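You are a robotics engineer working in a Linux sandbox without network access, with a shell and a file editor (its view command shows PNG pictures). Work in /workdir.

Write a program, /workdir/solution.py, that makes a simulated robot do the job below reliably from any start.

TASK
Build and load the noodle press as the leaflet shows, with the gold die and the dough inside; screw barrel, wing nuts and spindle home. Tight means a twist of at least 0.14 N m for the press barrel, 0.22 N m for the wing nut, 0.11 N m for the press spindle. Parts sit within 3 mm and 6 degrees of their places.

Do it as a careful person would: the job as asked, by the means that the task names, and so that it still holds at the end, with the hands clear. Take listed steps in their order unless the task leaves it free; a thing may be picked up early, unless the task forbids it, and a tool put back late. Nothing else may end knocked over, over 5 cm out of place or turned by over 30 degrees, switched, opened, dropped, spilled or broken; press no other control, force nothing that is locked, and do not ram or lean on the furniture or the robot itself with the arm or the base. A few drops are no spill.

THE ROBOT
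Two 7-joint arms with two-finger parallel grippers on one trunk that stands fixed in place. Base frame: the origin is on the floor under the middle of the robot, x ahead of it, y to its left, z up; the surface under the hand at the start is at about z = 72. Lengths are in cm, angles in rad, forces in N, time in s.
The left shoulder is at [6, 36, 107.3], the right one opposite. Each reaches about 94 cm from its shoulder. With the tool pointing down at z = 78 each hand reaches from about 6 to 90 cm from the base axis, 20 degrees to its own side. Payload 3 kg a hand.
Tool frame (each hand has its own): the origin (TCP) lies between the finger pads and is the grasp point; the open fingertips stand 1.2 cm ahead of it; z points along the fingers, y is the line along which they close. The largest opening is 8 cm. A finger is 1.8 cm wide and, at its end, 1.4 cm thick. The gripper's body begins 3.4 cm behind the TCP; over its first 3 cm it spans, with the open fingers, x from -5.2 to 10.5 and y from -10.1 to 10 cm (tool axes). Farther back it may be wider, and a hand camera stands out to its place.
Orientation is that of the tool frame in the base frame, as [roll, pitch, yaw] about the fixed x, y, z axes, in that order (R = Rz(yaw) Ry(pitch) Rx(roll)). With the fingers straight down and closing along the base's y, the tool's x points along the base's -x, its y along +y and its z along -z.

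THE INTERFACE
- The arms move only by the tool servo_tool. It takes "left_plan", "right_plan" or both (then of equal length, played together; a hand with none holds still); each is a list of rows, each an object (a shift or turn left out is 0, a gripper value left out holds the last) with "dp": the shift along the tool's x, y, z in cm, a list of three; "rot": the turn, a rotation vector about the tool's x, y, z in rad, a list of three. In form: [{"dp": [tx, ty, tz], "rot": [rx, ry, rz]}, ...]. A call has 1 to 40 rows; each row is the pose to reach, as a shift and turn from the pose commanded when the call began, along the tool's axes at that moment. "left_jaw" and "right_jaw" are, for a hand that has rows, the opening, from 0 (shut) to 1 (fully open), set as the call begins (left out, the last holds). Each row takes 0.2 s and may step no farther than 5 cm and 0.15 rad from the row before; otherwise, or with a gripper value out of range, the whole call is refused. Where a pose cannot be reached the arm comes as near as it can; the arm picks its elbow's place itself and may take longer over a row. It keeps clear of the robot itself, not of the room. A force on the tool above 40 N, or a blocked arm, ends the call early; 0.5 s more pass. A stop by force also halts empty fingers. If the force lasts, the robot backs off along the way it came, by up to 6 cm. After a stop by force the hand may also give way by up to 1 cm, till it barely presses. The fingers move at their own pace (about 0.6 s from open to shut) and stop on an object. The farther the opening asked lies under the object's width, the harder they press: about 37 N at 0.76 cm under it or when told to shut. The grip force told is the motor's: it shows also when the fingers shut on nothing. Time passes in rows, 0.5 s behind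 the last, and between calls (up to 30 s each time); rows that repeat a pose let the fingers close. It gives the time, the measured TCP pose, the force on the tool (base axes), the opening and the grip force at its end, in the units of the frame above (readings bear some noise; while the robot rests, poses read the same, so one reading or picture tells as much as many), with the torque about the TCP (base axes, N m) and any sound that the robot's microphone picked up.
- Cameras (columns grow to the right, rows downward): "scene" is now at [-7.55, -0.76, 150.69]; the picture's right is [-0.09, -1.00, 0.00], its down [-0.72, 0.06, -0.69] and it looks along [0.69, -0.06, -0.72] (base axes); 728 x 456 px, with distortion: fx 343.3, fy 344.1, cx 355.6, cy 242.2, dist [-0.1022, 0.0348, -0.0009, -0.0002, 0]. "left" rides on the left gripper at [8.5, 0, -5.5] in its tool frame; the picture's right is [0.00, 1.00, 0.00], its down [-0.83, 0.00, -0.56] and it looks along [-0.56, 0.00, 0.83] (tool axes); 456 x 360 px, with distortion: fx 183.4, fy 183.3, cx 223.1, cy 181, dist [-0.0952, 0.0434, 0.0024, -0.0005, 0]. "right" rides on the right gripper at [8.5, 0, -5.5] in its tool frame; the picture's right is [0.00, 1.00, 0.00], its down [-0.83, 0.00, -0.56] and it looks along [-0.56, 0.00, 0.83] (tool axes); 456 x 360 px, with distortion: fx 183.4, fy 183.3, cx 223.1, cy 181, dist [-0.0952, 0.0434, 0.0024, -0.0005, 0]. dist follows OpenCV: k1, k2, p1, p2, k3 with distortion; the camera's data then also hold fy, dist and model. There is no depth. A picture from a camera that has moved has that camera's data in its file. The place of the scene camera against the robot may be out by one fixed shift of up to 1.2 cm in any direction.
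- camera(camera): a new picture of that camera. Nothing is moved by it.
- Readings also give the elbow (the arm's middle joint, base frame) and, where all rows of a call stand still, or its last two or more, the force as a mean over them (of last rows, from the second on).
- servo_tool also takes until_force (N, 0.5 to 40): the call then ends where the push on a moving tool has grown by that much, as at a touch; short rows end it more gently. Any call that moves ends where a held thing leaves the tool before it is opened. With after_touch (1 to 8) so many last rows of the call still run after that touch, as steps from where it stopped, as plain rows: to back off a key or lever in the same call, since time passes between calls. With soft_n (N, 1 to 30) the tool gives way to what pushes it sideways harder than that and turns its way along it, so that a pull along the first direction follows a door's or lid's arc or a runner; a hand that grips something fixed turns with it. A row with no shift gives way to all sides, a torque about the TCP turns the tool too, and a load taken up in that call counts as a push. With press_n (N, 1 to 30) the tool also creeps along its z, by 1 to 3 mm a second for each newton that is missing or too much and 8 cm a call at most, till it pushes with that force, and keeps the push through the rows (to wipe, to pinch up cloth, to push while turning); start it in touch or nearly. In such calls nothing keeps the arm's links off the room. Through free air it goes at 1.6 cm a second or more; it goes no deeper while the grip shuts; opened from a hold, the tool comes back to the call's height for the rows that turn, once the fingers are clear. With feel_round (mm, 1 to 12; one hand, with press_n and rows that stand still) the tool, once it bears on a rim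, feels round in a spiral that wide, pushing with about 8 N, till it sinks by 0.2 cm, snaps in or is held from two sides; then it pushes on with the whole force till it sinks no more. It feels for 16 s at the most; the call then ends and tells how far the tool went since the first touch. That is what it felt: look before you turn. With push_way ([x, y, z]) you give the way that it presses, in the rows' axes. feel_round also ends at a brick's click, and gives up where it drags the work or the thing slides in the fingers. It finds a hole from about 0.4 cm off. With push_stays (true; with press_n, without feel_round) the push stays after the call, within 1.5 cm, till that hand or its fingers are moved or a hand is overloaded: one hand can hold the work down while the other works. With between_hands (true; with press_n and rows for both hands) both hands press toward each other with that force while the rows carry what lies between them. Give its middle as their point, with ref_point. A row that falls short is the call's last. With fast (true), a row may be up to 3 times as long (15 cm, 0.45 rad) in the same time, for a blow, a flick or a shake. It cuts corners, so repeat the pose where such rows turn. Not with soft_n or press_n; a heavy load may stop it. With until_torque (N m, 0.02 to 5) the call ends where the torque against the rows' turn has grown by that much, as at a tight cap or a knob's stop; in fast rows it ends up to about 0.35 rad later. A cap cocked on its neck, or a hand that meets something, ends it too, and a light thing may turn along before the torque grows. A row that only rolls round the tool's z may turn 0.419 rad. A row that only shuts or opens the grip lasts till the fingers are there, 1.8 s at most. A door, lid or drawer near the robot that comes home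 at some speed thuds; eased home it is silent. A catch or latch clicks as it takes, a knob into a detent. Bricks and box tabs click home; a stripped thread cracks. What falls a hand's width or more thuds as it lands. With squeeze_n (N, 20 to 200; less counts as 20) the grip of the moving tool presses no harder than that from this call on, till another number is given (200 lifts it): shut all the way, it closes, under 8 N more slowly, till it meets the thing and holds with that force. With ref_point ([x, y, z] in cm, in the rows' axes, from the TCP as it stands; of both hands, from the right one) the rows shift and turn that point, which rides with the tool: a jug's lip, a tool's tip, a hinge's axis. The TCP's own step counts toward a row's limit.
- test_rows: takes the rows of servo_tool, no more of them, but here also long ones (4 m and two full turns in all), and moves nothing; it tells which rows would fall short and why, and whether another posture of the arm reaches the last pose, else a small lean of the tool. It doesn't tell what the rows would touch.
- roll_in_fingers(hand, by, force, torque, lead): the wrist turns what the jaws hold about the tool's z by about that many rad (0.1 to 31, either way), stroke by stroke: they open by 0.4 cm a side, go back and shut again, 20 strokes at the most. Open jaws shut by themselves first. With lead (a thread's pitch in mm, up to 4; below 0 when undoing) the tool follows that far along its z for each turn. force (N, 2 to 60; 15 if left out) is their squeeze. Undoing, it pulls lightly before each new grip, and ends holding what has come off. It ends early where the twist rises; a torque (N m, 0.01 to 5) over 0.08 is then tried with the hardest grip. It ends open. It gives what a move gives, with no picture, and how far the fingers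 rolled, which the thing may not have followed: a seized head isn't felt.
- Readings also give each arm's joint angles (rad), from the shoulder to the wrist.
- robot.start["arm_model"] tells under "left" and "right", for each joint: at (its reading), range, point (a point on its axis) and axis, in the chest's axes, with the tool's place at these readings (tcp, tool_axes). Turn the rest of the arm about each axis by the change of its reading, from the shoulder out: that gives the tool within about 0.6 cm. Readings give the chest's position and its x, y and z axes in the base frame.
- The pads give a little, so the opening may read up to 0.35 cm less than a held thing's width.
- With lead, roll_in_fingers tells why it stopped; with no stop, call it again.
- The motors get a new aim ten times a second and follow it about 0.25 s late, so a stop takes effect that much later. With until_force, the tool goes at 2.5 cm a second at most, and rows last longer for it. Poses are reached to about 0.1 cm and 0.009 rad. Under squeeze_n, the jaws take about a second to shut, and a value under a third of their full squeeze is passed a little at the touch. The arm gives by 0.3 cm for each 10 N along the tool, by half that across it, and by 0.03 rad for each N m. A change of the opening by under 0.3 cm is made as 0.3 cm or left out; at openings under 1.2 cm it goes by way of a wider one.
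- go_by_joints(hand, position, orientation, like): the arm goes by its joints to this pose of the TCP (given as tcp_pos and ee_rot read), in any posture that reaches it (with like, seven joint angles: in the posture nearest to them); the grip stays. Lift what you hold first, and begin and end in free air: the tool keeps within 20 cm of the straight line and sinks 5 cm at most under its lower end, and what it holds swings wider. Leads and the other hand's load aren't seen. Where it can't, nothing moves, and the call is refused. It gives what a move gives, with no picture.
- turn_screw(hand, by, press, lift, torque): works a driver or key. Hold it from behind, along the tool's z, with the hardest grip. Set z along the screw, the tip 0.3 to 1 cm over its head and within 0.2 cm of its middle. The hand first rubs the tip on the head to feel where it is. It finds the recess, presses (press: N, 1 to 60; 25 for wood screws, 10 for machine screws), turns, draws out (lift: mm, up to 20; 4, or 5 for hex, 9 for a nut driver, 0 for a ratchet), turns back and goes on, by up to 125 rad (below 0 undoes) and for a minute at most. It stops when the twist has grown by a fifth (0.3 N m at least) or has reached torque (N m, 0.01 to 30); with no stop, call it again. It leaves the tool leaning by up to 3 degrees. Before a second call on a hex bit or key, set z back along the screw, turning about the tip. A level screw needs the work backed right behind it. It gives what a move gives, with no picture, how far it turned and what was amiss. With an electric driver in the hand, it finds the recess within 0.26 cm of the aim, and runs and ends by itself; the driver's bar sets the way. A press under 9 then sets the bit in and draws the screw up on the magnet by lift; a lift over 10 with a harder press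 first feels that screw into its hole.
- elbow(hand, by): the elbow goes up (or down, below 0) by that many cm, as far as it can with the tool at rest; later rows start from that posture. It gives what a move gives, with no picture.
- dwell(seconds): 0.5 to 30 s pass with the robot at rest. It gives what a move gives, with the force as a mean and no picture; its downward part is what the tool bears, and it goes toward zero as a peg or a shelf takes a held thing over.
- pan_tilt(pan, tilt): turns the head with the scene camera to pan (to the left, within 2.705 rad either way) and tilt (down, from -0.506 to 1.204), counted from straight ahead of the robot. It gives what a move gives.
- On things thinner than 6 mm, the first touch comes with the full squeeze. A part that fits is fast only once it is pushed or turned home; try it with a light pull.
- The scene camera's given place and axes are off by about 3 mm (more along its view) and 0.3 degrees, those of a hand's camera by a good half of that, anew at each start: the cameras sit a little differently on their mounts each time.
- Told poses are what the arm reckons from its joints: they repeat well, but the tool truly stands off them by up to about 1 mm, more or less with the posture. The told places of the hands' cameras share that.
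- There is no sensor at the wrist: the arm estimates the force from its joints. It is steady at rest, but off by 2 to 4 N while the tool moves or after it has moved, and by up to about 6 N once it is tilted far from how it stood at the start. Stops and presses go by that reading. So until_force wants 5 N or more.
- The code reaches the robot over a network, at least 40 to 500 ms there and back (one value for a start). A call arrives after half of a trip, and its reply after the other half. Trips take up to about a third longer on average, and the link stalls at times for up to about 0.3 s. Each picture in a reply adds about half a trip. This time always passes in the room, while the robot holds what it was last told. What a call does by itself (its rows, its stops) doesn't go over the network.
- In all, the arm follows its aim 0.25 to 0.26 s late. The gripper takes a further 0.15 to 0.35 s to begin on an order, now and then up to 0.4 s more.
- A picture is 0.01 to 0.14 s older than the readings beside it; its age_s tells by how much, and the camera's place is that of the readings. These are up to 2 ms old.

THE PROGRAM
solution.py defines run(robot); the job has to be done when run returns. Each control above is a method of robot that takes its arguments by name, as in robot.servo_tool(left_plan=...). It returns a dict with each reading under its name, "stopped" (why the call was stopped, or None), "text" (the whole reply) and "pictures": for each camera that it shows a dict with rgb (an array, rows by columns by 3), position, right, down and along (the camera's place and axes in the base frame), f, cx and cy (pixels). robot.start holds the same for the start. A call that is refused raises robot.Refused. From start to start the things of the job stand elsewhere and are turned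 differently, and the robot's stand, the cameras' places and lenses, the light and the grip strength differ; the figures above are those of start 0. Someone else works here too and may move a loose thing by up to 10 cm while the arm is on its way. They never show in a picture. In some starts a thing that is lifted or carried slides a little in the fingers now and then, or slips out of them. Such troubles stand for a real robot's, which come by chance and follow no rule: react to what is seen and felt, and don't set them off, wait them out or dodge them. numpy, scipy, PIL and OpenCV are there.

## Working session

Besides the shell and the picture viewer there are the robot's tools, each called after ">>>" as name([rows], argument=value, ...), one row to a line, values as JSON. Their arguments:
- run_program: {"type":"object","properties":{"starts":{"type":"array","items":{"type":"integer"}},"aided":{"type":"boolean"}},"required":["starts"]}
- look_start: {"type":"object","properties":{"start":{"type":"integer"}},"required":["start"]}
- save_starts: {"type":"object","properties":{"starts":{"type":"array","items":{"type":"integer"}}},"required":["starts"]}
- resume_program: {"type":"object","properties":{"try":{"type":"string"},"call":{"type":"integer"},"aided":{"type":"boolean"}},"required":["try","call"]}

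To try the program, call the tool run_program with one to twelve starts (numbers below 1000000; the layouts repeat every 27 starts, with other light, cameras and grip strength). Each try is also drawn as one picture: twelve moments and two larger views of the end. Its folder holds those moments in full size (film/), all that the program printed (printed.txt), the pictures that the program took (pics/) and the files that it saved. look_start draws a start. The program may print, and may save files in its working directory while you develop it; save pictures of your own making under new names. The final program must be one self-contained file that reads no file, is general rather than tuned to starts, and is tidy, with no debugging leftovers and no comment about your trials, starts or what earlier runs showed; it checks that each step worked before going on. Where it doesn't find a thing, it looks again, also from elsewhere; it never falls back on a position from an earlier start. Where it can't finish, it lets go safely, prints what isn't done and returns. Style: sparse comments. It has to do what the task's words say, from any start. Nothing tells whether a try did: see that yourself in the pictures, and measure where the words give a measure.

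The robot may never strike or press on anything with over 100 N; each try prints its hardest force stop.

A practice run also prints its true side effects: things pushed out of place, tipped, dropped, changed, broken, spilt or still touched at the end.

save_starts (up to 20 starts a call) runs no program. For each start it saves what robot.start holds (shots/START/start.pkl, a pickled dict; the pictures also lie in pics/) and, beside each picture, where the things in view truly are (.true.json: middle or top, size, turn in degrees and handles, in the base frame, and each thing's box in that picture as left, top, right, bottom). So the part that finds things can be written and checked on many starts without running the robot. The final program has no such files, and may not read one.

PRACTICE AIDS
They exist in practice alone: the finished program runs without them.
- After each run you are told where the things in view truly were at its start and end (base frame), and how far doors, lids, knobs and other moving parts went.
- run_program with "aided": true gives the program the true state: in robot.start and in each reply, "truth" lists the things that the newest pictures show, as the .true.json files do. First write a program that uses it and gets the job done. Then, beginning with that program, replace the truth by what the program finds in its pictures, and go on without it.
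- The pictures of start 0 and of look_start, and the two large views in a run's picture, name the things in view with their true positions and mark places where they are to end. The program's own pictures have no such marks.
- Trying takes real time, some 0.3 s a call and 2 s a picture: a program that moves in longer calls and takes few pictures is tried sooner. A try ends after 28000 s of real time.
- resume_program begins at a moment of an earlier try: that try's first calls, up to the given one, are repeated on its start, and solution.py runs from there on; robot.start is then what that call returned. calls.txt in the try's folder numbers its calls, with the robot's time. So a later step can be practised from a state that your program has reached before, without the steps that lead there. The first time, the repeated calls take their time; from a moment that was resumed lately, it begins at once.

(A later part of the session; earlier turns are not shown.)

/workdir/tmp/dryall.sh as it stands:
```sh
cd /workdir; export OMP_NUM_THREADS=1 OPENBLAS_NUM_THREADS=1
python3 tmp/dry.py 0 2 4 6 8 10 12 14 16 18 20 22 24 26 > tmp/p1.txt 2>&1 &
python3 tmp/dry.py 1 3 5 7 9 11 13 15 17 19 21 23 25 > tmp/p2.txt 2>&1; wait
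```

```bash
cd /workdir && cat src/70_cell.py; cat tmp/dev.py; (nohup bash tmp/dryall.sh > /dev/null 2>&1 &)
```

```text
# ---------------------------------------------------------------- keeping track of the work place

KIT = ('bridge', 'yoke', 'cup', 'piston', 'die', 'spindle', 'ribbon die', 'barrel', 'dough', 'nut', 'nut')
LEAST_SCORE = {**dict.fromkeys(('board', 'stand', *KIT), 0.5), 'die': 0.45, 'nut': 0.42, 'dough': 0.3, 'spindle': 0.3, 'ribbon die': 0.55}
COLOURED = ('bridge', 'yoke', 'cup', 'piston', 'die', 'dough')
CAMERA, CAMERA_SLOPE = np.array([8.5, 0, -5.5]), 0.594
LOOKOUTS = {'left': [(59, 20, 0.33), (69, 22, 0.42), (67, 7, 0.42), (59, 2, 0.33)],
            'right': [(59, -19, 0.33), (68, -17, 0.42), (69, -40, 0.42), (59, -42, 0.33)]}


def aimed(eye, yaw, slope):
    """The tool pose that puts the camera at eye, looking along yaw at this slope from the vertical."""
    R = turn(np.multiply.outer(yaw, Z)) @ turn(np.multiply.outer(CAMERA_SLOPE - slope, Y)) @ DOWN
    return pose(eye - R @ CAMERA, R)


def best_fit(thing, steps, views, world, slack, basis=np.eye(3)):
    """The best of the fits that start from where the thing is expected, and from these steps away."""
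    starts = [Thing(thing.kind, moved(thing.T, np.kron(np.eye(2), basis) @ step)) for step in np.vstack([np.zeros(6), *steps])]
    fits = [fit(start, views, world, slack, basis=basis) for start in starts]
    return max(fits, key=lambda f: f.share + 0.03 * (f is fits[0]))


def gone_by(thing, T):
    """How far the thing's corners are at most from where they would be at T."""
    return norm(carry(thing.T, thing.shape.corners) - carry(T, thing.shape.corners)).max()


def rating(thing, views, known):
    return match(thing, np.zeros((1, 3)), views, clue_maps(thing.kind, views, known))[0]


class Cell:
    def __init__(self, robot):
        self.robot, self.reply = robot, robot.start
        self.hands = {name: Hand(self, name) for name in SIDES}
        self.fixed, self.built, self.loose, self.mirages = [], [], [], []
        self.stand = self.home = None
        self.settled = True

    @property
    def press(self):
        return [self.stand, *self.built]

    def obstacles(self, *without):
        return [t for t in (*self.fixed, self.stand, *self.built, *self.loose) if t and t not in without]

    def make_way(self, hand):
        for other in self.hands.values():
            if other is not hand and not other.parked:
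                other.park()

    def known(self, kind):
        return next(t for t in self.obstacles() if t.kind == kind)

    def missing(self):
        kinds = list(KIT)
        for thing in self.built + self.loose:
            kinds.remove(thing.kind)
        return kinds

    def overview(self):
        views = []
        for hand in sorted(self.hands.values(), key=lambda h: (h.parked, h.name)):
            taken = []
            for x, y, slope in LOOKOUTS[hand.name]:
                hand.go(aimed(np.array([x, y, 105]), 0, slope), 8)
                taken.append(hand.look())
            if not hand.lens.calibrated:
                calibrate(taken)
            views += taken
        return views

    def survey(self):
        """Looks over the whole table and brings the list of things up to date."""
        views = self.overview()
        self.find_furnishings(views)
        for part in list(self.loose):
            thing, score = self.locate(part, views, 2.5)
            note('again', part.kind, score, thing)
            if score < LEAST_SCORE[part.kind]:
                self.loose.remove(part)
            elif norm(thing.p - part.p) > 0.5:
                part.T = thing.T
        for kind in self.missing():
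            thing, score = find(kind, views, self.obstacles() + [t for t in self.mirages if t.kind == kind])
            note('survey', kind, score, thing)
            if score >= LEAST_SCORE[kind]:
                self.loose.append(thing)
        for kind in self.missing():
            if not self.search_closely(kind, views) and self.built and kind in COLOURED:
                thing, score = self.search_press(kind)
                self.loose += [thing] * bool(score >= LEAST_SCORE[kind] + 0.1)

    def find_furnishings(self, views):
        board, score = find('board', views, [])
        note('board', 'board', score, board)
        if score >= LEAST_SCORE['board'] and not (self.fixed and gone_by(furnishings(board)[0], self.fixed[0].T) < 1):
            self.fixed[:3] = furnishings(board)
        if not self.fixed:
            raise Trouble('the board was not found')
        if self.stand:
            return self.follow_stand(views, slack=0.5, least_change=0.6)
        stand, score = find('stand', views, self.fixed)
        if score < LEAST_SCORE['stand']:
            raise Trouble('the stand was not found')
        self.fixed += find_leaflet(views, [*self.fixed, stand])
        self.stand, self.home = stand, stand.T.copy()

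    def search_closely(self, kind, views):
        return any(self.search_near(kind, spot, 3) for spot in spots(kind, views, clue_maps(kind, views, self.obstacles()), None, 0))

    def search_press(self, kind, views=()):
        views = [*views, *self.look_at(self.stand.p + (SEAT_HEIGHT[kind] + 2) * Z, 2, earlier=views)]
        thing, score = find_on_press(kind, views, self.obstacles(), self.press)
        note('on press', kind, score, thing)
        return thing, score

    def search_near(self, kind, spot, within):
        spot = np.r_[spot[:2], floor_height(spot[None], self.obstacles())[0] + 1.5]
        views = self.look_at(spot, 2)
        thing, score = find(kind, views, self.obstacles(), spot, within) if views else (None, 0)
        note('closely', kind, score, thing)
        if score >= LEAST_SCORE[kind]:
            self.loose.append(thing)
        return score >= LEAST_SCORE[kind]

    def look_for(self, hand, part):
        """Finds a part that has got away: straight under where it was, near by, or anywhere."""
        views, known = [hand.look()], self.obstacles()
        over_barrel = self.built and self.built[-1].kind == 'barrel' and norm((part.p - self.stand.p)[:2]) < 4
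        if part.kind == 'dough' and over_barrel and self.dough_is_in(self.look_at(self.built[-1].p + 3 * Z)):
            return self.loose.append(Thing('dough', seats('dough', self.stand)[0]))
        drops = np.arange(0, footing(part, known) + 0.5, 0.25)
        scores = match(part, -np.outer(drops, Z), views, clue_maps(part.kind, views, [])) if len(drops) else np.zeros(0)
        candidates = [find(part.kind, views, known, part.p, 4)]
        for drop in drops[np.argsort(-scores)[:2]]:
            thing = fit(Thing(part.kind, shifted(part.T, -drop * Z)), views, known, [0.3, 0.3, 0.3, 0.05, 0.05, 0.1]).thing
            if clearance(np.r_[thing.p, 1.0][None], [t for t in known if t.kind != 'board']) < 2 + 3 * (part.kind in BARS):
                candidates.append((thing, rating(thing, views, []) - 0.1))
        if part.kind in BARS and part.p[2] > 78 and norm((part.p - self.stand.p)[:2]) < 12:
            candidates.append(self.search_press(part.kind, views))
        thing, score = max(candidates, key=lambda c: c[1])
        note('lost', part.kind, score, thing, [c[1] for c in candidates])
        if score >= LEAST_SCORE[part.kind]:
            self.loose.append(thing)
        elif not self.search_near(part.kind, part.p, 12):
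            self.survey()

    def look_at(self, point, count=1, hands=SIDES, earlier=()):
        """Views of a point from near by, each from another side."""
        yaw, slope, far = (a.ravel() for a in np.meshgrid(np.arange(24) * np.pi / 12, (0.2, 0.4, 0.6, 0.8), (15, 19, 24)))
        eyes = point - far[:, None] * (np.sin(slope)[:, None] * level(yaw) - np.cos(slope)[:, None] * Z)
        T, cost, views = aimed(eyes, yaw, slope), 0.6 * far + 5 * np.abs(slope - 0.5), []
        for thing in self.obstacles():
            local = carry(inv(thing.T), np.vstack([point, eyes]))
            cost += 10 * np.any([solid.hides(local[1:], local[0], 0.8) for solid in thing.shape.solids if solid.distance(local[:1]) > 0.8], 0)
        for _ in range(count):
            stale = sum(2 * (7 - norm(eyes - view.eye)).clip(0) for view in (*earlier, *views))
            costs = {hand: cost + stale + 3 * strain(hand.name, T, 8.0, self.obstacles()) + 4 * hand.parked
                     + np.abs(posture(hand.name, T)[1] - hand.roll) for hand in map(self.hands.get, hands)}
            hand = min(costs, key=lambda h: costs[h].min())
            if np.isfinite(costs[hand].min()):
                hand.go(T[costs[hand].argmin()], 8)
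                views.append(hand.look())
        return views

    def locate(self, part, views, within):
        known = self.obstacles(part)
        if part.p[2] < 78 and not (part.kind == 'spindle' and part.up[2] > 0.9):
            return find(part.kind, views, known, part.p, within + 3 * (part.kind in BARS))
        thing = best_fit(part, np.outer([-0.35, 0.35], np.eye(6)[5]), views, known, [0.3, 0.3, 0.3, 0.03, 0.03, 0.2]).thing
        return thing, rating(thing, views, [])

    def inspect(self, part, grasp):
        """Looks at the part on the way down to the grasp and corrects its pose. False if it is not where it was."""
        hand, least, views = self.hands[grasp.hand], LEAST_SCORE[part.kind], []
        for rise, opening in ((11, 8), (5, grasp.opening)):
            T = shifted(grasp.T, rise * Z)
            if unit(carry(T, CAMERA[None])[0] - part.p)[2] > 0.6 and np.isfinite(strain(hand.name, T[None], opening, self.obstacles(part))):
                hand.go(T, opening)
                views.append(hand.look())
            else:
                views += self.look_at(part.p, 1, [hand.name], views)
            if len(views) == 1:
                thing, score = self.locate(part, views, 2.5)
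                note('look', part.kind, score, thing)
                if score < 0.85 * least:
                    thing, score = self.locate(part, views, 12)
                    note('wide', part.kind, score, thing)
                if score >= least and norm(thing.p - part.p) > 1.5:
                    part.T = thing.T
                    return False
        return self.confirm(part, views, [hand.name])

    def confirm(self, part, views=(), hands=SIDES):
        """Corrects the part's pose from near views, with new ones in doubt. False if it is not where it was."""
        least = LEAST_SCORE[part.kind]
        thing, score = self.locate(part, views, 2.5) if views else (None, 0)
        note('both', part.kind, score, thing, *([rating(thing, [v], self.obstacles(part)) for v in views] if thing else []))
        if score < least + 0.05 or rating(thing, views[-1:], self.obstacles(part)) < 0.4 * least:
            thing, score = self.locate(part, [*views[-1:], *self.look_at(part.p, 2, hands, views)], 2.5)
            note('doubt', part.kind, score, thing)
        if score < 0.85 * least:
            self.loose.remove(part)
            self.mirages.append(part)
            if not self.search_near(part.kind, part.p, 12):
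                self.survey()
            return False
        part.T = thing.T
        return True

    def dough_is_in(self, views):
        """The empty bore mirrors the gold die; dough that is stuck in the mouth is bright."""
        barrel, shares = self.known('barrel'), []
        points = barrel.p + np.c_[ring(0.9, 12), np.full(12, 1.25)]
        for view in views:
            at_mouth = points + (view.eye - points) * 1.65 / (view.eye[2] - points[0, 2])
            uv = view.project(points[norm((at_mouth - barrel.p)[:, :2]) < 1.55])
            if len(uv):
                shares += list(lookup(view.likeness('die') + view.likeness('dough'), uv[None]).ravel())
        note('bore', 'dough', np.mean(shares), None, len(shares))
        return len(shares) > 2 and np.mean(shares) < 0.45

    def follow_stand(self, views, held=(), slack=0.25, least_change=0):
        """Corrects the pose of the stand, and with it that of the parts on it. False if it is not to be seen."""
        stand = self.stand

        def refit(T, slack):
            world = [*self.fixed, *self.loose, *held, *(Thing(t.kind, T @ inv(stand.T) @ t.T) for t in self.built)]
            give = 0.02 * is_propped(T)
            return fit(Thing('stand', T), views, world, [slack, slack, 0.06 + 10 * give, give, give, slack / 10],
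                       (1.2 * slack, 0.6 * slack, 0.15, 0.06, 0.0))

        result = refit(stand.T, slack)
        enough = 0.6 * result.sight
        if not self.settled and result.sight > 60:  # it may have come down on something
            flat = levelled(result.thing.T, self.home)
            starts = [flat, *(tipped(flat, end, angle) for end in (-1, 1) for angle in (0.05, 0.1, 0.15))]
            result = max([result] + [refit(T, 0.6) for T in starts], key=lambda f: f.share - 0.07 * is_propped(f.thing.T))
        for reach in (1.2, 2.4):
            if result.share < 0.5 and result.sight > 60:
                steps = itertools.product((-reach, 0, reach), (-reach, 0, reach), [0], [0], [0], (-0.1, 0, 0.1))
                starts = [moved(result.thing.T, np.array(step)) for step in steps]
                found = find('stand', views, self.fixed, stand.p, 12)[0] if reach > 2 else None
                starts += [found.T @ spin(np.pi * (found.T[:3, 0] @ stand.T[:3, 0] < 0))] if found else []
                result = max([result] + [refit(T, 0.6) for T in starts], key=lambda f: f.share * min(f.sight, enough))
        note('stand', 'stand', result.share, result.thing, result.sight)
        if result.share < 0.42 and result.sight > 60:
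            return False
        if gone_by(result.thing, stand.T) > least_change:
            self.put_stand(result.thing.T)
        return True

    def put_stand(self, T):
        motion = (T if is_propped(T) else levelled(T, self.home)) @ inv(self.stand.T)
        for thing in self.press:
            thing.T = motion @ thing.T

    def follow_load(self, hand, view):
        """Corrects how the part sits in the fingers. False if it is not to be seen there."""
        may_tilt = hand.load.kind not in ('die', 'dough', 'piston')  # too little of these shows to tell their tilt
        steps = np.diag([0.6, 0, 0.6, 0, 0.15, 0])[[0, 2, 4][:2 + may_tilt]]
        result = best_fit(hand.held, [steps, -steps], [view], [], [0.25, 0.04, 0.1, 0.005, 0.03 * may_tilt, 0.05], hand.T[:3, :3])
        note('held', hand.load.kind, result.share, result.thing, result.sight, (inv(hand.T) @ result.thing.T - hand.load.T)[:3, 3], rating(result.thing, [view], []))
        hand.load.T = inv(hand.T) @ result.thing.T
        return result.share + rating(result.thing, [view], []) > (0.4 if hand.load.kind == 'dough' else 0.65)




# ---- development only
import pickle, time, traceback
NAMES={'press bridge':'bridge','round-hole die':'die','ribbon die':'ribbon die','noodle cup':'cup','noodle dough roll':'dough','piston':'piston','press yoke':'yoke','press barrel':'barrel','wing nut':'nut','press spindle':'spindle','press stand':'stand','noodle press kit board':'board'}
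_print=print
_LOG=open('log.txt','w')
def log(*a): _print(*a,file=_LOG,flush=True)
def print(*a): log('!!',*a); _print(*a)
DEV=dict(log=[],truth=[],cell=None,calls=0)
np.set_printoptions(precision=2,suppress=True,linewidth=200)
def tl(r):
    T=r.get('truth') or []
    return T['things'] if isinstance(T,dict) else T
class Spy:
    def __init__(s,robot): s._r=robot; s.start=robot.start; s.Refused=robot.Refused
    def __getattr__(s,n):
        f=getattr(s._r,n)
        def g(**k):
            DEV['calls']+=1
            r=f(**k)
            if n!='camera':
                hs=[h for h in SIDES if h+'_plan' in k or k.get('hand')==h]
                DEV.setdefault('readings',[]).append(dict(call=DEV['calls'],name=n,time=r['time'],stopped=r.get('stopped'),opts={a:(len(b) if a.endswith('_plan') else b) for a,b in k.items()},hand=hs[0] if hs else None,
                    **({a:r[hs[0]+'_'+a] for a in ('tcp_pos','ee_rot','joint angles','elbow','contact_force','ft_torque','opening','grasp_force')} if hs else {})))
            if n=='camera': DEV['last']=r
            elif r.get('stopped') and 'as much as was asked' not in r['stopped']: log('   > stop:',r['stopped'][:200])
            elif 'out of reach' in r.get('text',''): log('   >',[x[:200] for x in r['text'].split('\n') if 'out of reach' in x])
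            if 'heard' in r.get('text',''): log('   >',[x[:100] for x in r['text'].split('\n') if 'heard' in x])
            return r
        return g
_look=Hand.look
def look(s):
    v=_look(s); L=tl(DEV['last']); p=dict(v.picture); p['png']=cv2.imencode('.png',p.pop('rgb'))[1]
    for t in L:
        DEV['truth']=[o for o in DEV['truth'] if o['name']!=t['name'] or (t['name']=='wing nut' and any(o is q for q in L))]+[t]
    DEV['log'].append(dict(hand=s.name,pic=p,truth=L,T=s.T,opening=s.opening,call=DEV['calls'],notes=[],lens=s.lens.__dict__,
        world=[(t.kind,t.T.copy()) for t in s.cell.obstacles()],load=s.load and (s.load.kind,s.load.T.copy())))
    return v
Hand.look=look
def note(tag,kind,value,thing=None,*more):
    out='%4d #%d v%d %s %s %.2f'%(DEV['cell'].reply['time'],DEV['calls'],len(DEV['log'])-1,tag,kind,value)
    if thing is not None:
        out+=' %s t%.0f'%(thing.p,np.degrees(np.arccos(np.clip(thing.T[2,2],-1,1))))
        if kind in BARS+('stand',): out+=' y%.1f'%np.degrees(heading(thing.T))
        T=[t for t in DEV['truth'] if NAMES.get(t['name'])==kind]
        if T and tag not in('lower','felt','move'):
            t=min(T,key=lambda t:norm(thing.p-t['centre'])); e=thing.p-t['centre']
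            out+=' ERR %s t%d'%(e[:2] if kind=='stand' else e,t.get('tilt',-1))+(' y%d'%t.get('yaw',0) if kind in BARS+('stand','nut','spindle') else '')
        if DEV['log']: DEV['log'][-1]['notes'].append((tag,kind,thing.T.copy()))
    log(out,*[('%.2f'%m if isinstance(m,float) else 'hold%s'%((m.anchor,m.width,m.use),) if isinstance(m,Hold) else m) for m in more])
_init=Cell.__init__
def init(s,robot): _init(s,robot); DEV['cell']=s
Cell.__init__=init
_run=run
def run(robot):
    try: _run(Spy(robot))
    except Exception: print(traceback.format_exc()[-1500:])
    pickle.dump(DEV['log'],open('log.pkl','wb')); pickle.dump(DEV.get('readings'),open('readings.pkl','wb'))
    _print('end at %d s'%DEV['cell'].reply['time'])
_install=install
def install(cell,kind,stud):
    pack=lambda L:[(t.kind,t.T.copy()) for t in L]
    DEV.setdefault('states',{})[DEV['calls']]=dict(step=(kind,stud),fixed=pack(cell.fixed),built=pack(cell.built),loose=pack(cell.loose),stand=cell.stand.T.copy(),home=cell.home,
        hands={n:(h.parked,dict(h.lens.__dict__)) for n,h in cell.hands.items()})
    pickle.dump(DEV['states'],open('states.pkl','wb'))
    log('== %s at call %d'%(kind,DEV['calls']))
    return _install(cell,kind,stud)
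```

```bash
cd /workdir && grep -v 'stroke\|more screw\|survey\|again\|out of reach\|elbow\|held \|stand stand\|sweep' runs/051_start75/log.txt | cut -c1-200 | grep -B6 -A2 'did not get down'; cat tmp/dl.py; cat tmp/rd.py
```

```text
 309 #146 v34 lower bridge -0.02 [75.31 -3.29 79.98] t0 y-95.1 [3.1, -1.7, 2.6]
 312 #149 v35 seated bridge 0.84 [75.3  -3.29 80.03] t0 y-95.1 ERR [0.   0.01 0.03] t0 y-95 [-0.03  0.04  0.03]
== die at call 149
 316 #151 v36 look die 1.06 [66.51 13.24 73.1 ] t0 ERR [0.01 0.04 0.  ] t0
 318 #153 v37 both die 0.78 [66.51 13.24 73.1 ] t0 ERR [0.01 0.04 0.  ] t0 1.05 0.51
 318 #153 v37 move die 1.50 [66.51 13.24 73.1 ] t0 left hold((0, 0, 0), 3.6, 'seat') False
!! die: the fingers did not get down beside the die
== die at call 158
 328 #160 v38 look die 0.81 [66.5  13.24 73.1 ] t0 ERR [-0.    0.04  0.  ] t0
--
 720 #403 v73 both nut 0.83 [62.04  7.06 73.42] t90 ERR [0.14 0.06 0.02] t90 y-47 0.82 0.85
 720 #403 v73 move nut 14.80 [62.04  7.06 73.42] t90 left hold((0, 0, 0.75), 3.7, 'tip') [62.72  7.62 74.75]
 728 #406 v73 grip nut 3.58 38.70 [0.04 0.03 0.02]
 743 #414 v74 look nut 0.73 [62.87  7.43 73.65] t0 ERR [-0.03  0.13  0.05] t0 y-78
 745 #416 v75 both nut 0.75 [62.87  7.41 73.65] t0 ERR [-0.03  0.11  0.05] t0 y-78 0.77 0.80
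 745 #416 v75 move nut 2.33 [62.87  7.41 73.65] t0 left hold((0, 0, 0), 3.8, 'seat') False
!! nut: the fingers did not get down beside the nut
== nut at call 421
 756 #423 v76 look nut 0.56 [62.97  7.4  73.65] t0 ERR [0.07 0.1  0.05] t0 y-78
 758 #425 v77 both nut 0.56 [62.96  7.41 73.65] t0 ERR [0.06 0.11 0.05] t0 y-78 0.59 0.59
 758 #425 v77 move nut 9.33 [62.96  7.41 73.65] t0 left hold((0, 0, 0), 3.8, 'seat') False
!! nut: the fingers did not get down beside the nut
== nut at call 430
 768 #432 v78 look nut 0.60 [62.96  7.42 73.65] t0 ERR [0.06 0.12 0.05] t0 y-78
 770 #434 v79 both nut 0.58 [62.96  7.4  73.65] t0 ERR [0.06 0.1  0.05] t0 y-78 0.63 0.59
 770 #434 v79 move nut 16.33 [62.96  7.4  73.65] t0 left hold((0, 0, 0), 3.8, 'seat') False
!! nut: the fingers did not get down beside the nut
 799 #458 v87 board board 1.01 [72.93 -2.95 72.6 ] t0 ERR [-0.07  0.05 -1.1 ] t0
== nut at call 458
exec(open('/workdir/tmp/data.py').read())
np.set_printoptions(precision=2,suppress=True,linewidth=200)
def dload(d):
    L=pickle.load(open(f'/workdir/runs/{d}/log.pkl','rb')); V=[]
    for e in L:
        e['pic']['rgb']=cv2.imdecode(e['pic']['png'],1); lens=Lens(); lens.__dict__.update(e['lens'])
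        V.append(View(e['pic'],e['T'],e['opening'],lens)); e['W']=[Thing(*t) for t in e['world']]
    return L,V
def show(d,idx,cols=3,scale=1.0):
    L,V=dload(d); sheet([cv2.resize(V[i].picture['rgb'][::-1,::-1],None,fx=scale,fy=scale,interpolation=cv2.INTER_CUBIC) for i in idx],cols)
import pickle,sys,numpy as np
np.set_printoptions(precision=2,suppress=True,linewidth=220)
R=pickle.load(open(f'/workdir/runs/{sys.argv[1]}/readings.pkl','rb'))
for a,b in zip(sys.argv[2::2],sys.argv[3::2]):
  for r in R:
    if int(a)<=r['call']<=int(b):
        o={k.split('_')[-1] if k.endswith(('plan','jaw')) else k:(round(v*8,2) if k.endswith('jaw') else round(v,1) if isinstance(v,float) else v) for k,v in r['opts'].items() if k!='push_way'}
        print(r['call'],r['name'][:5],r['hand'],o,*([np.array(r['tcp_pos']),'F',np.array(r['contact_force']),'o',r['opening'],'g',r['grasp_force']]+([np.array(r['joint angles']),np.array(r['ee_rot'])] if 'J' in sys.argv[0] else []) if r['hand'] else []),(r['stopped'] or '')[:70])
  print()
```

```bash
cd /workdir && python3 tmp/rdJ.py 051_start75 152 166 414 422 458 475 2>&1 | cut -c1-330; grep -n "move \|grip " runs/051_start75/log.txt | cut -c1-200
```

```text
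152 servo left {'plan': 4, 'jaw': 5.2} [66.47 13.13 79.17] F [-0.2  1.1 -0.2] o 5.18 g 0.0 [ 0.39  0.7  -0.03  1.82  0.04  0.62 -0.45] [-3.14  0.    2.36] 
154 servo left {'plan': 2, 'jaw': 5.2} [66.45 13.25 79.17] F [-0.2  1.1 -0.1] o 5.18 g 0.1 [ 0.39  0.7  -0.03  1.82  0.04  0.62 -0.45] [-3.14  0.    2.36] 
155 servo left {'until_force': 6.1, 'plan': 14} [66.57 13.26 75.25] F [0.  1.1 0.9] o 5.18 g 0.4 [ 0.39  0.79 -0.03  1.78  0.03  0.57 -0.44] [ 3.14 -0.    2.36] stopped in row 11 (left hand): the force on the tool changed by as muc
156 servo left {'until_force': 8.0, 'plan': 6} [66.61 13.28 75.22] F [-0.2  0.9  1.3] o 5.18 g 0.0 [ 0.39  0.79 -0.03  1.79  0.03  0.56 -0.45] [3.13 0.01 2.35] stopped in row 4 (left hand): the force on the tool changed by as much
157 servo left {'until_force': 10.0, 'plan': 6} [66.54 13.27 75.21] F [-0.4  1.5  1.1] o 5.18 g 0.7 [ 0.39  0.79 -0.03  1.78  0.04  0.58 -0.45] [-3.14 -0.01  2.36] stopped in row 4 (left hand): the force on the tool changed by as much
158 servo left {'plan': 2} [66.37 13.21 80.16] F [ 0.5  0.9 -0.9] o 5.18 g 0.1 [ 0.39  0.68 -0.03  1.82  0.03  0.65 -0.44] [-3.14 -0.01  2.36] 
159 servo left {'plan': 5, 'jaw': 8.0} [66.49 13.25 85.14] F [ 0.1  1.5 -0.8] o 7.99 g 0.1 [ 0.47  0.59 -0.12  1.83  0.1   0.73  0.03] [-3.14 -0.01  2.88] 
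161 servo left {'plan': 3, 'jaw': 5.2} [66.56 13.2  79.17] F [-0.3  0.4 -0.3] o 5.18 g 0.1 [ 0.46  0.7  -0.1   1.81  0.11  0.62  0.02] [3.14 0.01 2.87] 
163 servo left {'plan': 2, 'jaw': 5.2} [66.55 13.23 79.16] F [-0.6  0.4 -1.3] o 5.18 g 0.1 [ 0.46  0.7  -0.1   1.81  0.11  0.64  0.03] [-3.14 -0.    2.88] 
164 servo left {'until_force': 7.3, 'plan': 14} [66.48 13.26 74.14] F [0.7 0.8 0.9] o 5.18 g 0.0 [ 0.45  0.81 -0.09  1.78  0.12  0.55  0.03] [-3.14  0.    2.88] 
165 servo left {'squeeze_n': 200, 'plan': 2, 'jaw': 0.0} [66.6  13.13 74.56] F [-0.5  0.6  8. ] o 3.43 g 38.4 [ 0.45  0.81 -0.09  1.78  0.11  0.55  0.03] [3.13 0.01 2.88] 
166 servo left {'plan': 2} [66.44 13.25 77.18] F [-1.1 -0.2 -0.6] o 3.46 g 39.4 [ 0.45  0.74 -0.09  1.81  0.11  0.6   0.03] [3.14 0.   2.88] 

415 servo left {'plan': 4, 'jaw': 5.2} [63.09  7.13 79.54] F [0.  0.8 0.1] o 5.21 g 0.1 [ 0.73  0.7  -0.27  1.84  0.3   0.65 -1.03] [-3.14  0.    1.83] 
417 servo left {'plan': 7, 'jaw': 5.2} [62.83  7.34 79.44] F [ 0.7  1.2 -0.3] o 5.21 g 0.0 [ 0.45  0.67  0.02  1.86 -0.03  0.61 -2.46] [-3.14 -0.    0.19] 
418 servo left {'until_force': 6.3, 'plan': 14} [62.89  7.41 75.46] F [-0.4 -0.1  1.1] o 5.21 g 0.0 [ 0.44  0.76  0.02  1.83 -0.04  0.55 -2.45] [-3.14 -0.    0.2 ] stopped in row 11 (left hand): the force on the tool changed by as muc
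419 servo left {'until_force': 8.0, 'plan': 3} [62.88  7.41 75.47] F [-1.1  0.3  0.7] o 5.21 g 0.2 [ 0.44  0.76  0.02  1.83 -0.04  0.55 -2.45] [-3.14  0.    0.2 ] stopped in row 3 (left hand): the force on the tool changed by as much
420 servo left {'until_force': 10.0, 'plan': 3} [62.92  7.45 75.46] F [-0.7  1.4  2.7] o 5.21 g 0.0 [ 0.44  0.76  0.03  1.83 -0.04  0.56 -2.45] [-3.14  0.    0.21] stopped in row 3 (left hand): the force on the tool changed by as much
421 servo left {'plan': 2} [62.86  7.49 80.42] F [ 0.8 -0.2 -0.7] o 5.21 g 0.0 [ 0.42  0.65  0.04  1.87 -0.04  0.62 -2.45] [3.14 0.   0.21] 
422 servo left {'plan': 4, 'jaw': 8.0} [62.88  7.46 85.56] F [ 0.4  0.7 -1.1] o 7.99 g 0.1 [ 0.41  0.55  0.06  1.89 -0.04  0.7  -2.46] [3.13 0.   0.2 ] 

459 servo right {'plan': 7} [ 38.05 -46.95 101.12] F [-0.6  0.1 -2.6] o 7.99 g 0.0 [-0.15 -0.59 -0.18  2.79 -0.13  0.94 -0.23] [-3.14 -0.    3.14] 
460 servo left {'plan': 11, 'jaw': 8.0} [62.94  7.51 85.48] F [-1.2  1.3  0.1] o 7.99 g 0.0 [0.4  0.74 0.   1.5  0.25 1.27 0.48] [-3.14 -0.43 -2.93] 
462 servo left {'plan': 3, 'jaw': 5.2} [63.    7.42 79.43] F [ 0.6 -0.3 -0.5] o 5.21 g 0.0 [0.4  0.85 0.01 1.48 0.25 1.19 0.46] [ 3.14 -0.44 -2.94] 
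464 servo left {'plan': 3, 'jaw': 5.44} [62.8   7.29 79.61] F [-0.7  0.1  0.3] o 5.5 g 0.1 [0.41 0.83 0.01 1.5  0.19 1.17 0.36] [-3.14 -0.39 -3.1 ] 
465 servo left {'until_force': 6.0, 'plan': 15} [62.87  7.37 74.45] F [-0.4 -0.6  0.9] o 5.5 g 0.0 [0.41 0.94 0.01 1.45 0.18 1.11 0.36] [ 3.14 -0.4  -3.09] 
466 servo left {'squeeze_n': 200, 'plan': 2, 'jaw': 0.0} [62.86  7.36 74.46] F [-0.3 -0.7  0.9] o 3.7 g 38.2 [0.41 0.94 0.01 1.45 0.18 1.11 0.36] [ 3.14 -0.4  -3.09] 
467 servo left {'plan': 2} [62.85  7.41 77.42] F [ 0.5 -0.4  0.1] o 3.7 g 38.3 [0.41 0.88 0.01 1.48 0.18 1.15 0.37] [ 3.14 -0.4  -3.09] 
468 servo left {'plan': 5} [63.07  7.14 77.51] F [-1.3  0.2  0. ] o 2.69 g 0.1 [0.45 0.9  0.   1.42 0.07 1.2  0.14] [-3.14 -0.39  2.87] stopped in row 4 (left hand): the held thing left the tool; the comman
469 servo left {'plan': 2, 'jaw': 5.44} [63.06  7.14 77.5 ] F [-1.4  0.2  0.1] o 5.47 g 0.2 [0.45 0.9  0.   1.43 0.08 1.2  0.14] [-3.14 -0.39  2.88] 
470 servo left {'plan': 4} [63.07  7.14 85.67] F [-1.3  0.6 -1. ] o 5.47 g 0.0 [0.45 0.76 0.   1.45 0.07 1.31 0.15] [-3.14 -0.39  2.88] 
472 servo left {'plan': 11} [ 38.14  47.04 101.02] F [-0.5  1.2 -0.9] o 5.47 g 0.1 [ 0.02 -0.62 -0.37  2.79 -0.26  0.95 -0.4 ] [-3.14  0.    2.88] 
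473 servo right {'plan': 14, 'jaw': 8.0} [ 52.4  -16.47  92.03] F [-0.2 -0.9 -1.1] o 7.99 g 0.0 [ 0.98  0.06 -0.56  2.54  0.16  0.31 -2.66] [-2.98 -0.19 -0.22] 
474 servo right {'plan': 6} [63.28  6.41 85.15] F [-0.6 -0.4  0.6] o 7.99 g 0.0 [ 0.92  0.69 -0.27  1.86  0.27  0.19 -3.14] [ 3.13 -0.43  0.48] 

18:  72 #28 v11 move cup 4.71 [ 79.11 -18.24  74.4 ] t0 right hold((0, 0, 0), 5.5, 'seat') [ 61.74 -23.27  75.45]
19:  80 #31 v11 grip cup 5.66 19.30 [ 0.    0.04 -0.05]
22: 100 #40 v13 move dough 2.37 [ 67.   -14.21  74.2 ] t0 right hold((0, 0, 0), 2.78, 'seat') [61.72 -0.07 74.95]
24: 112 #47 v13 grip dough 2.88 1.10 [-0.02  0.07  0.02]
33: 159 #70 v19 move spindle 10.01 [87.34 -7.03 74.53] t90 right hold((0, 0, 2.45), 4.2, 'tip') [60.56 17.24 74.94]
34: 167 #73 v19 grip spindle 4.39 38.30 [-0.05 -0.01  0.02]
39: 188 #84 v21 move barrel 3.35 [65.41 -7.07 75.5 ] t0 right hold((0, 0, 0), 4.0, 'seat') [63.03 -7.32 77.8 ]
40: 195 #87 v21 grip barrel 4.08 38.90 [ 0.04 -0.07 -0.04]
47: 234 #108 v26 move cup 0.75 [ 61.86 -23.29  74.4 ] t0 right hold((0, 0, 0), 5.5, 'seat') False
48: 242 #111 v26 grip cup 5.66 19.50 [ 0.04 -0.02  0.02]
55: 251 #120 v29 move cup 0.75 [ 61.86 -23.29  74.4 ] t0 right hold((0, 0, 0), 5.5, 'seat') False
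56: 258 #123 v29 grip cup 5.42 17.70 [ 0.06 -0.02 -0.08]
65: 281 #136 v33 move bridge 0.00 [81.98 18.56 74.63] t0 y-90.2 left hold((0, -2.03, 0), 1.75, 'seat') False
66: 288 #139 v33 grip bridge 1.78 39.10 [-0.03 -0.05  0.03]
77: 318 #153 v37 move die 1.50 [66.51 13.24 73.1 ] t0 left hold((0, 0, 0), 3.6, 'seat') False
82: 329 #162 v39 move die 3.85 [66.49 13.22 73.1 ] t0 left hold((0, 0, 0), 3.6, 'seat') False
83: 338 #165 v39 grip die 3.43 38.40 [ 0.11 -0.09  0.41]
92: 363 #180 v43 move barrel 2.25 [63.06 -7.18 75.5 ] t0 right hold((0, 0, 0), 4.0, 'seat') False
93: 370 #183 v43 grip barrel 4.06 39.10 [ 0.09 -0.03 -0.02]
100: 379 #192 v46 move barrel 2.25 [62.34 -7.83 75.5 ] t0 right hold((0, 0, 0), 4.0, 'seat') False
101: 387 #195 v46 grip barrel 4.01 38.50 [-0.03 -0.   -0.  ]
108: 396 #204 v49 move barrel 2.25 [62.37 -7.84 75.5 ] t0 right hold((0, 0, 0), 4.0, 'seat') False
109: 404 #207 v49 grip barrel 3.96 39.40 [ 0.03 -0.03 -0.09]
146: 505 #267 v53 move dough 0.00 [61.82 -0.1  74.2 ] t0 right hold((0, 0, 0), 2.78, 'seat') False
156: 564 #313 v55 move dough 0.00 [61.73 -0.23 74.2 ] t0 right hold((0, 0, 0), 2.78, 'seat') False
159: 582 #325 v55 grip dough 2.88 0.50 [ 0.03  0.04 -0.02]
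169: 600 #340 v60 move piston 6.10 [ 89.42 -32.7   73.66] t15 right hold((0, 0, 0), 1.68, 'seat') [ 73.44 -24.71  75.55]
170: 607 #343 v60 grip piston 1.68 39.10 [-0.06 -0.03  0.06]
177: 627 #354 v62 move piston 2.25 [ 73.32 -24.7   74.1 ] t0 right hold((0, 0, 0), 1.68, 'seat') False
178: 633 #357 v62 grip piston 1.68 38.70 [-0.01 -0.02 -0.  ]
187: 657 #372 v66 move yoke 0.00 [73.   18.58 74.39] t0 y-90.2 left hold((0, 0, 0), 3.0, 'seat') False
188: 666 #375 v66 grip yoke 2.98 39.20 [ 0.02  0.03 -0.02]
198: 691 #390 v71 move nut 3.06 [64.38  7.84 73.42] t90 right hold((0, 0, -0.25), 1.56, '') [61.9   7.36 73.92]
199: 703 #393 v71 grip nut 1.44 39.00 [-0.01 -0.02 -0.06]
202: 720 #403 v73 move nut 14.80 [62.04  7.06 73.42] t90 left hold((0, 0, 0.75), 3.7, 'tip') [62.72  7.62 74.75]
203: 728 #406 v73 grip nut 3.58 38.70 [0.04 0.03 0.02]
208: 745 #416 v75 move nut 2.33 [62.87  7.41 73.65] t0 left hold((0, 0, 0), 3.8, 'seat') False
213: 758 #425 v77 move nut 9.33 [62.96  7.41 73.65] t0 left hold((0, 0, 0), 3.8, 'seat') False
218: 770 #434 v79 move nut 16.33 [62.96  7.4  73.65] t0 left hold((0, 0, 0), 3.8, 'seat') False
233: 819 #463 v89 move nut 5.18 [62.83  7.35 73.65] t0 left hold((0, 0, 0), 3.8, 'seat') [63.02  7.18 74.5 ]
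234: 829 #466 v89 grip nut 3.70 38.20 [ 0.03  0.01 -0.04]
241: 847 #477 v92 move nut 15.99 [63.39  6.28 73.3 ] t123 right hold((0, 0, -0.25), 1.56, '') [63.17  1.71 74.15]
242: 855 #480 v92 grip nut 1.08 38.40 [0.01 0.04 0.19]
247: 878 #491 v94 move nut 13.93 [62.98  1.57 73.42] t90 left hold((0, 0, 0.75), 3.7, 'tip') [61.49  1.88 74.75]
248: 886 #494 v94 grip nut 3.60 39.00 [-0.04  0.04 -0.08]
253: 903 #504 v96 move nut 0.00 [61.48  1.87 73.65] t0 left hold((0, 0, 0), 3.8, 'seat') False
254: 911 #507 v96 grip nut 3.72 38.90 [ 0.02  0.04 -0.05]
279:1024 #551 v100 move nut 6.91 [ 62.59 -15.2   73.42] t90 right hold((0, 0, -0.25), 1.56, '') [ 62.79 -23.23  74.08]
280:1035 #554 v100 grip nut 1.44 38.40 [0.06 0.02 0.06]
283:1049 #563 v102 move nut 16.40 [ 63.22 -23.31  73.42] t90 right hold((0, 0, 0.75), 3.7, 'tip') [ 62.72 -23.73  74.76]
284:1057 #566 v102 grip nut 3.60 39.30 [-0.01 -0.04  0.01]
289:1074 #576 v104 move nut 0.00 [ 62.91 -23.74  73.65] t0 right hold((0, 0, 0), 3.8, 'seat') False
290:1082 #579 v104 grip nut 3.72 39.10 [-0.02  0.04 -0.  ]
320:1202 #625 v109 move spindle 10.37 [60.33 15.36 75.64] t180 right hold((0, 0, -0.6), 1.0, 'tip') [ 67.27 -31.01  75.01]
323:1212 #629 v109 grip spindle 1.08 38.70 [ 0.03 -0.04  0.06]
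328:1234 #640 v111 move spindle 3.84 [ 67.81 -31.34  74.53] t90 right hold((0, 0, 2.45), 4.2, 'tip') [ 82.36 -29.01  79.05]
329:1241 #643 v111 grip spindle 4.42 38.90 [ 0.06 -0.05  0.09]
349:1314 #668 v115 move spindle 0.00 [ 82.49 -28.85  75.66] t0 right hold((0, 0, 2.35), 4.2, 'seat') False
350:1320 #671 v115 grip spindle 4.42 39.00 [ 0.06 -0.04 -0.01]
```

```bash
cd /workdir && grep -v 'stroke\|more screw\|again\|out of reach\|elbow\|held \|stand stand\|sweep' runs/051_start58/log.txt | cut -c1-200 | awk '/did not get down/{print; c=8; next} {if(!c)print; else {print; c--; if(!c) exit}}' | tail -70
```

```text
  20 #18 v7 board board 0.86 [72.87 -8.13 72.6 ] t0 ERR [-0.13 -0.13 -1.1 ] t0
  20 #18 v7 survey bridge 1.04 [81.95 13.33 74.53] t0 y-90.1 ERR [-0.05 -0.17 -0.07] t0 y-90
  20 #18 v7 survey yoke 1.08 [65.71  5.23 73.21] t0 y-87.1 ERR [-0.09 -0.17  0.01] t0 y-87
  20 #18 v7 survey cup 1.00 [ 70.65 -41.36  74.32] t11 ERR [-0.15 -0.06  0.12] t10
  20 #18 v7 survey piston 0.84 [ 56.82 -26.19  73.98] t15 ERR [-0.08 -0.09  0.18] t16
  20 #18 v7 survey die 1.00 [62.32 -0.06 73.1 ] t0 ERR [-0.08 -0.16  0.  ] t0
  20 #18 v7 survey spindle 0.50 [61.68 -8.81 74.53] t90 ERR [-0.12 -0.11  0.03] t90 y-58
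  20 #18 v7 survey ribbon die 1.10 [63.93 16.87 73.1 ] t0 ERR [-0.07 -0.13  0.  ] t0
  20 #18 v7 survey barrel 0.67 [ 88.85 -11.84  75.12] t17 ERR [-0.15 -0.24 -0.28] t12
  20 #18 v7 survey dough 0.87 [ 72.97 -31.64  74.2 ] t0 ERR [-0.13 -0.14  0.  ] t0
  20 #18 v7 survey nut 0.68 [ 59.81 -16.26  73.42] t90 ERR [-0.09 -0.16  0.02] t90 y-155
  20 #18 v7 survey nut 0.50 [87.28 -4.37 73.38] t88 ERR [-0.02 -0.17 -0.02] t90 y174
  66 #24 v8 shift stand 1.29 [-1.4, -4.7, -6.2] [ 0.22 -0.34  0.34] [ 2. -6.  0.]
  82 #34 v11 look barrel 0.89 [ 89.06 -11.53  75.58] t12 ERR [0.06 0.07 0.18] t12
  84 #36 v12 both barrel 0.83 [ 89.05 -11.56  75.43] t11 ERR [0.05 0.04 0.03] t12 0.91 0.80
  84 #36 v12 move barrel 12.22 [ 89.05 -11.56  75.43] t11 right hold((0, 0, 0), 4.0, 'seat') [ 66.86 -24.08  77.8 ]
  94 #39 v12 grip barrel 4.06 31.60 [-0.01 -0.05  0.  ]
 130 #51 v13 shift stand 1.29 [-5.7, 9.1, 1.6] [-0.09  0.65  0.59] [-2.03  5.99  0.  ]
 143 #60 v16 look nut 0.81 [87.76 -4.13 73.42] t90 ERR [0.06 0.07 0.02] t90 y174
 146 #62 v17 both nut 0.84 [87.76 -4.14 73.42] t90 ERR [0.06 0.06 0.02] t90 y174 0.81 0.87
 146 #62 v17 move nut 38.38 [87.76 -4.14 73.42] t90 right hold((0, 0, -0.25), 1.56, '') [60.54  6.18 74.21]
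 155 #65 v17 grip nut 1.51 32.40 [ 0.09 -0.03  0.04]
== cup at call 71
 178 #75 v18 look cup 1.02 [ 70.7  -41.15  74.37] t9 ERR [-0.1   0.15  0.17] t10
 181 #77 v19 both cup 0.99 [ 70.73 -41.19  74.29] t9 ERR [-0.07  0.11  0.09] t10 1.03 0.99
 181 #77 v19 move cup 1.82 [ 70.73 -41.19  74.29] t9 right hold((0, 0, 0), 5.5, 'seat') [ 64.25 -34.23  75.45]
 189 #80 v19 grip cup 5.71 18.40 [-0.02 -0.03 -0.04]
 199 #87 v20 look cup 0.92 [ 64.22 -34.21  74.4 ] t0 ERR [-0.18  0.09  0.  ] t0
 202 #89 v21 both cup 0.91 [ 64.24 -34.24  74.4 ] t0 ERR [-0.16  0.06  0.  ] t0 0.92 0.90
 202 #89 v21 move cup 0.75 [ 64.24 -34.24  74.4 ] t0 right hold((0, 0, 0), 5.5, 'seat') False
 209 #92 v21 grip cup 5.63 18.00 [ 0.03 -0.05 -0.  ]
 219 #97 v22 lower cup 0.20 [77.11 -7.86 75.6 ] t0 [-2.7, 3.0, -0.1]
 222 #100 v23 seated cup 0.95 [77.21 -7.94 75.39] t1 ERR [ 0.01 -0.04 -0.01] t0 [ 0.07 -0.03 -0.01]
== bridge at call 100
 232 #103 v24 look bridge 1.03 [82.   13.42 74.66] t0 y-90.0 ERR [ 0.   -0.08  0.06] t0 y-90
 236 #105 v25 both bridge 1.03 [82.   13.42 74.65] t0 y-90.0 ERR [-0.   -0.08  0.05] t0 y-90 1.03 1.02
 236 #105 v25 move bridge 37.80 [82.   13.42 74.65] t0 y-90.0 left hold((0, 0, 0), 5.8, '') [ 64.23 -10.96  74.09]
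 244 #108 v25 grip bridge 5.77 32.20 [ 0.07 -0.06 -0.02]
 266 #117 v26 look spindle 0.39 [60.2  -9.29 74.07] t76 ERR [ 0.1  -0.09  0.07] t73 y-61
 271 #119 v27 look spindle 0.47 [60.18 -9.27 74.17] t67 ERR [ 0.08 -0.07  0.17] t73 y-61
 273 #121 v28 both spindle 0.49 [60.19 -9.21 74.03] t71 ERR [ 0.09 -0.01  0.03] t73 y-61 0.50 0.60
 273 #121 v28 move spindle 7.22 [60.19 -9.21 74.03] t71 right hold((0, 0, 2.45), 4.2, 'tip') [ 64.17 -35.15  75.1 ]
 282 #124 v28 grip spindle 4.37 32.30 [-0.01  0.04  0.05]
 300 #133 v29 look bridge 1.10 [ 65.8  -10.26  73.34] t0 y-59.0 ERR [-0.1  -0.06 -0.06] t0 y121
 302 #135 v30 look bridge 1.06 [ 65.8  -10.24  73.33] t0 y-58.9 ERR [-0.1  -0.04 -0.07] t0 y121
 305 #137 v31 both bridge 1.04 [ 65.82 -10.24  73.35] t0 y-58.9 ERR [-0.08 -0.04 -0.05] t0 y121 1.05 1.02
 305 #137 v31 move bridge 1.22 [ 65.82 -10.24  73.35] t0 y-58.9 right hold((0, -2.03, 0), 1.75, 'seat') False
 312 #140 v31 grip bridge 1.79 31.80 [ 0.04  0.03 -0.05]
 325 #148 v32 lower bridge 8.93 [77.14 -7.84 88.93] t0 y-73.1 [-2.3, 1.6, 0.3]
 334 #149 v32 felt bridge 8.00 [77.09 -8.19 88.06] t5 y-72.1 [-0.05 -0.37  8.  ] [-0.2, 2.4, -2.0]
 335 #150 v32 lower bridge 8.02 [77.09 -8.18 88.09] t5 y-72.0 [-1.8, 1.6, 0.4]
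 346 #151 v32 felt bridge 1.16 [77.24 -8.15 81.17] t2 y-72.8 [0.14 0.14 1.16] [-0.2, 5.3, -0.9]
 358 #155 v33 lower bridge -0.06 [77.16 -7.95 79.95] t0 y-73.6 [-2.4, 0.8, -0.7]
 360 #158 v34 seated bridge 0.86 [77.17 -7.92 79.92] t1 y-73.7 ERR [-0.03 -0.02 -0.08] t0 y107 [ 0.04 -0.05 -0.08]
== die at call 158
 364 #160 v35 look die 0.67 [62.47  0.78 73.1 ] t0 ERR [-0.03 -0.12  0.  ] t0
 366 #162 v36 both die 0.71 [62.46  0.8  73.1 ] t0 ERR [-0.04 -0.1   0.  ] t0 0.67 0.76
 366 #162 v36 move die 1.50 [62.46  0.8  73.1 ] t0 right hold((0, 0, 0), 3.6, 'seat') False
!! die: the fingers did not get down beside the die
== die at call 167
 375 #169 v37 look die 0.79 [62.45  0.81 73.1 ] t0 ERR [-0.05 -0.09  0.  ] t0
 377 #171 v38 both die 0.85 [62.46  0.79 73.1 ] t0 ERR [-0.04 -0.11  0.  ] t0 0.80 0.91
 377 #171 v38 move die 8.50 [62.46  0.79 73.1 ] t0 right hold((0, 0, 0), 3.6, 'seat') False
 385 #174 v38 grip die 3.47 32.20 [0.08 0.05 0.01]
 394 #179 v39 lower die 0.19 [77.09 -8.02 80.89] t0 [1.1, 3.0, -0.5]
 396 #182 v40 seated die 0.93 [77.02 -8.   80.87] t2 ERR [-0.08 -0.1   0.17] t0 [-0.08 -0.02  0.17]
== barrel at call 182
```

```bash
cd /workdir && grep -h 'pinch\|grip dough\|!! dough\|!! prep' runs/051_start*/log.txt | cut -c1-120 | head -120
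```

```text
!! preparation: the stand is not where it was slid
 422 #212 v47 pinch dough 2.95 2.87 0.60 0.20 0.70
 428 #217 v47 pinch dough 2.94 2.89 0.00 0.30 0.10
 439 #226 v47 pinch dough 2.94 2.91 0.10 0.40 0.20
 451 #235 v47 pinch dough 2.94 2.91 0.10 0.70 0.50
 457 #240 v47 pinch dough 2.94 2.82 0.30 0.30 0.70
 463 #245 v47 pinch dough 2.89 2.84 0.40 0.60 0.40
 470 #250 v47 pinch dough 2.89 2.86 0.50 0.10 0.10
!! dough: the fingers did not feel the dough
 486 #262 v49 pinch dough 2.95 2.86 0.30 1.00 0.60
 486 #262 v49 grip dough 2.86 0.60 [ 0.07 -0.03  0.04]
!! dough: the dough slipped out of the fingers
 509 #280 v53 pinch dough 2.95 2.87 0.30 0.50 0.70
 514 #285 v53 pinch dough 2.94 2.91 1.70 0.80 1.00
 514 #285 v53 grip dough 2.91 1.00 [-0.03  0.05  0.07]
 516 #240 v46 pinch dough 2.95 2.88 1.00 1.20 1.30
 516 #240 v46 grip dough 2.88 1.30 [-0.02 -0.01 -0.03]
!! preparation: the stand is not where it was slid
!! preparation: the arm was stopped: stopped in row 12 (right hand): the force on the tool passed its limit at 53 N (the
!! preparation: the fingers did not get down beside the post
!! preparation: the arm was stopped: stopped in row 12 (right hand): the force on the tool passed its limit at 40 N (the
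!! preparation: the fingers did not close on the nut as planned
 852 #413 v87 pinch dough 2.95 2.91 0.60 0.80 0.60
 852 #413 v87 grip dough 2.91 0.60 [ 0.04 -0.01  0.02]
 472 #246 v44 pinch dough 2.95 2.93 0.70 0.80 0.30
 472 #246 v44 grip dough 2.93 0.30 [ 0.02  0.08 -0.02]
 283 #136 v29 pinch dough 2.95 2.88 0.40 0.80 0.40
 289 #141 v29 pinch dough 2.95 2.90 1.50 0.10 0.50
 289 #141 v29 grip dough 2.90 0.50 [ 0.03  0.05 -0.01]
 315 #134 v27 pinch dough 2.95 2.88 0.70 1.00 1.00
 315 #134 v27 grip dough 2.88 1.00 [-0.04  0.01  0.03]
!! preparation: the stand is not where it was slid
 529 #244 v50 pinch dough 2.95 2.93 1.00 1.00 0.60
 529 #244 v50 grip dough 2.93 0.60 [ 0.05 -0.02 -0.01]
 359 #188 v35 pinch dough 2.95 2.95 1.00 0.50 1.10
 359 #188 v35 grip dough 2.95 1.10 [0.01 0.06 0.02]
 317 #162 v32 pinch dough 2.95 2.92 1.10 1.30 0.70
 317 #162 v32 grip dough 2.92 0.70 [-0.   -0.04 -0.03]
 112 #47 v13 pinch dough 2.95 2.88 1.00 0.20 1.10
 112 #47 v13 grip dough 2.88 1.10 [-0.02  0.07  0.02]
 518 #276 v53 pinch dough 2.95 2.90 0.00 0.60 0.20
 525 #281 v53 pinch dough 2.95 2.90 0.20 1.00 0.40
 536 #290 v53 pinch dough 2.95 2.90 0.00 0.10 0.00
 547 #299 v53 pinch dough 2.95 2.90 0.00 0.00 0.20
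 559 #308 v53 pinch dough 2.95 2.90 0.10 0.00 0.20
!! dough: the fingers did not feel the dough
 576 #320 v55 pinch dough 2.95 2.88 1.00 0.60 0.00
 582 #325 v55 pinch dough 2.95 2.88 1.00 0.70 0.50
 582 #325 v55 grip dough 2.88 0.50 [ 0.03  0.04 -0.02]
 421 #212 v39 pinch dough 2.95 2.90 0.40 1.00 1.20
 421 #212 v39 grip dough 2.90 1.20 [-0.05 -0.02  0.03]
```

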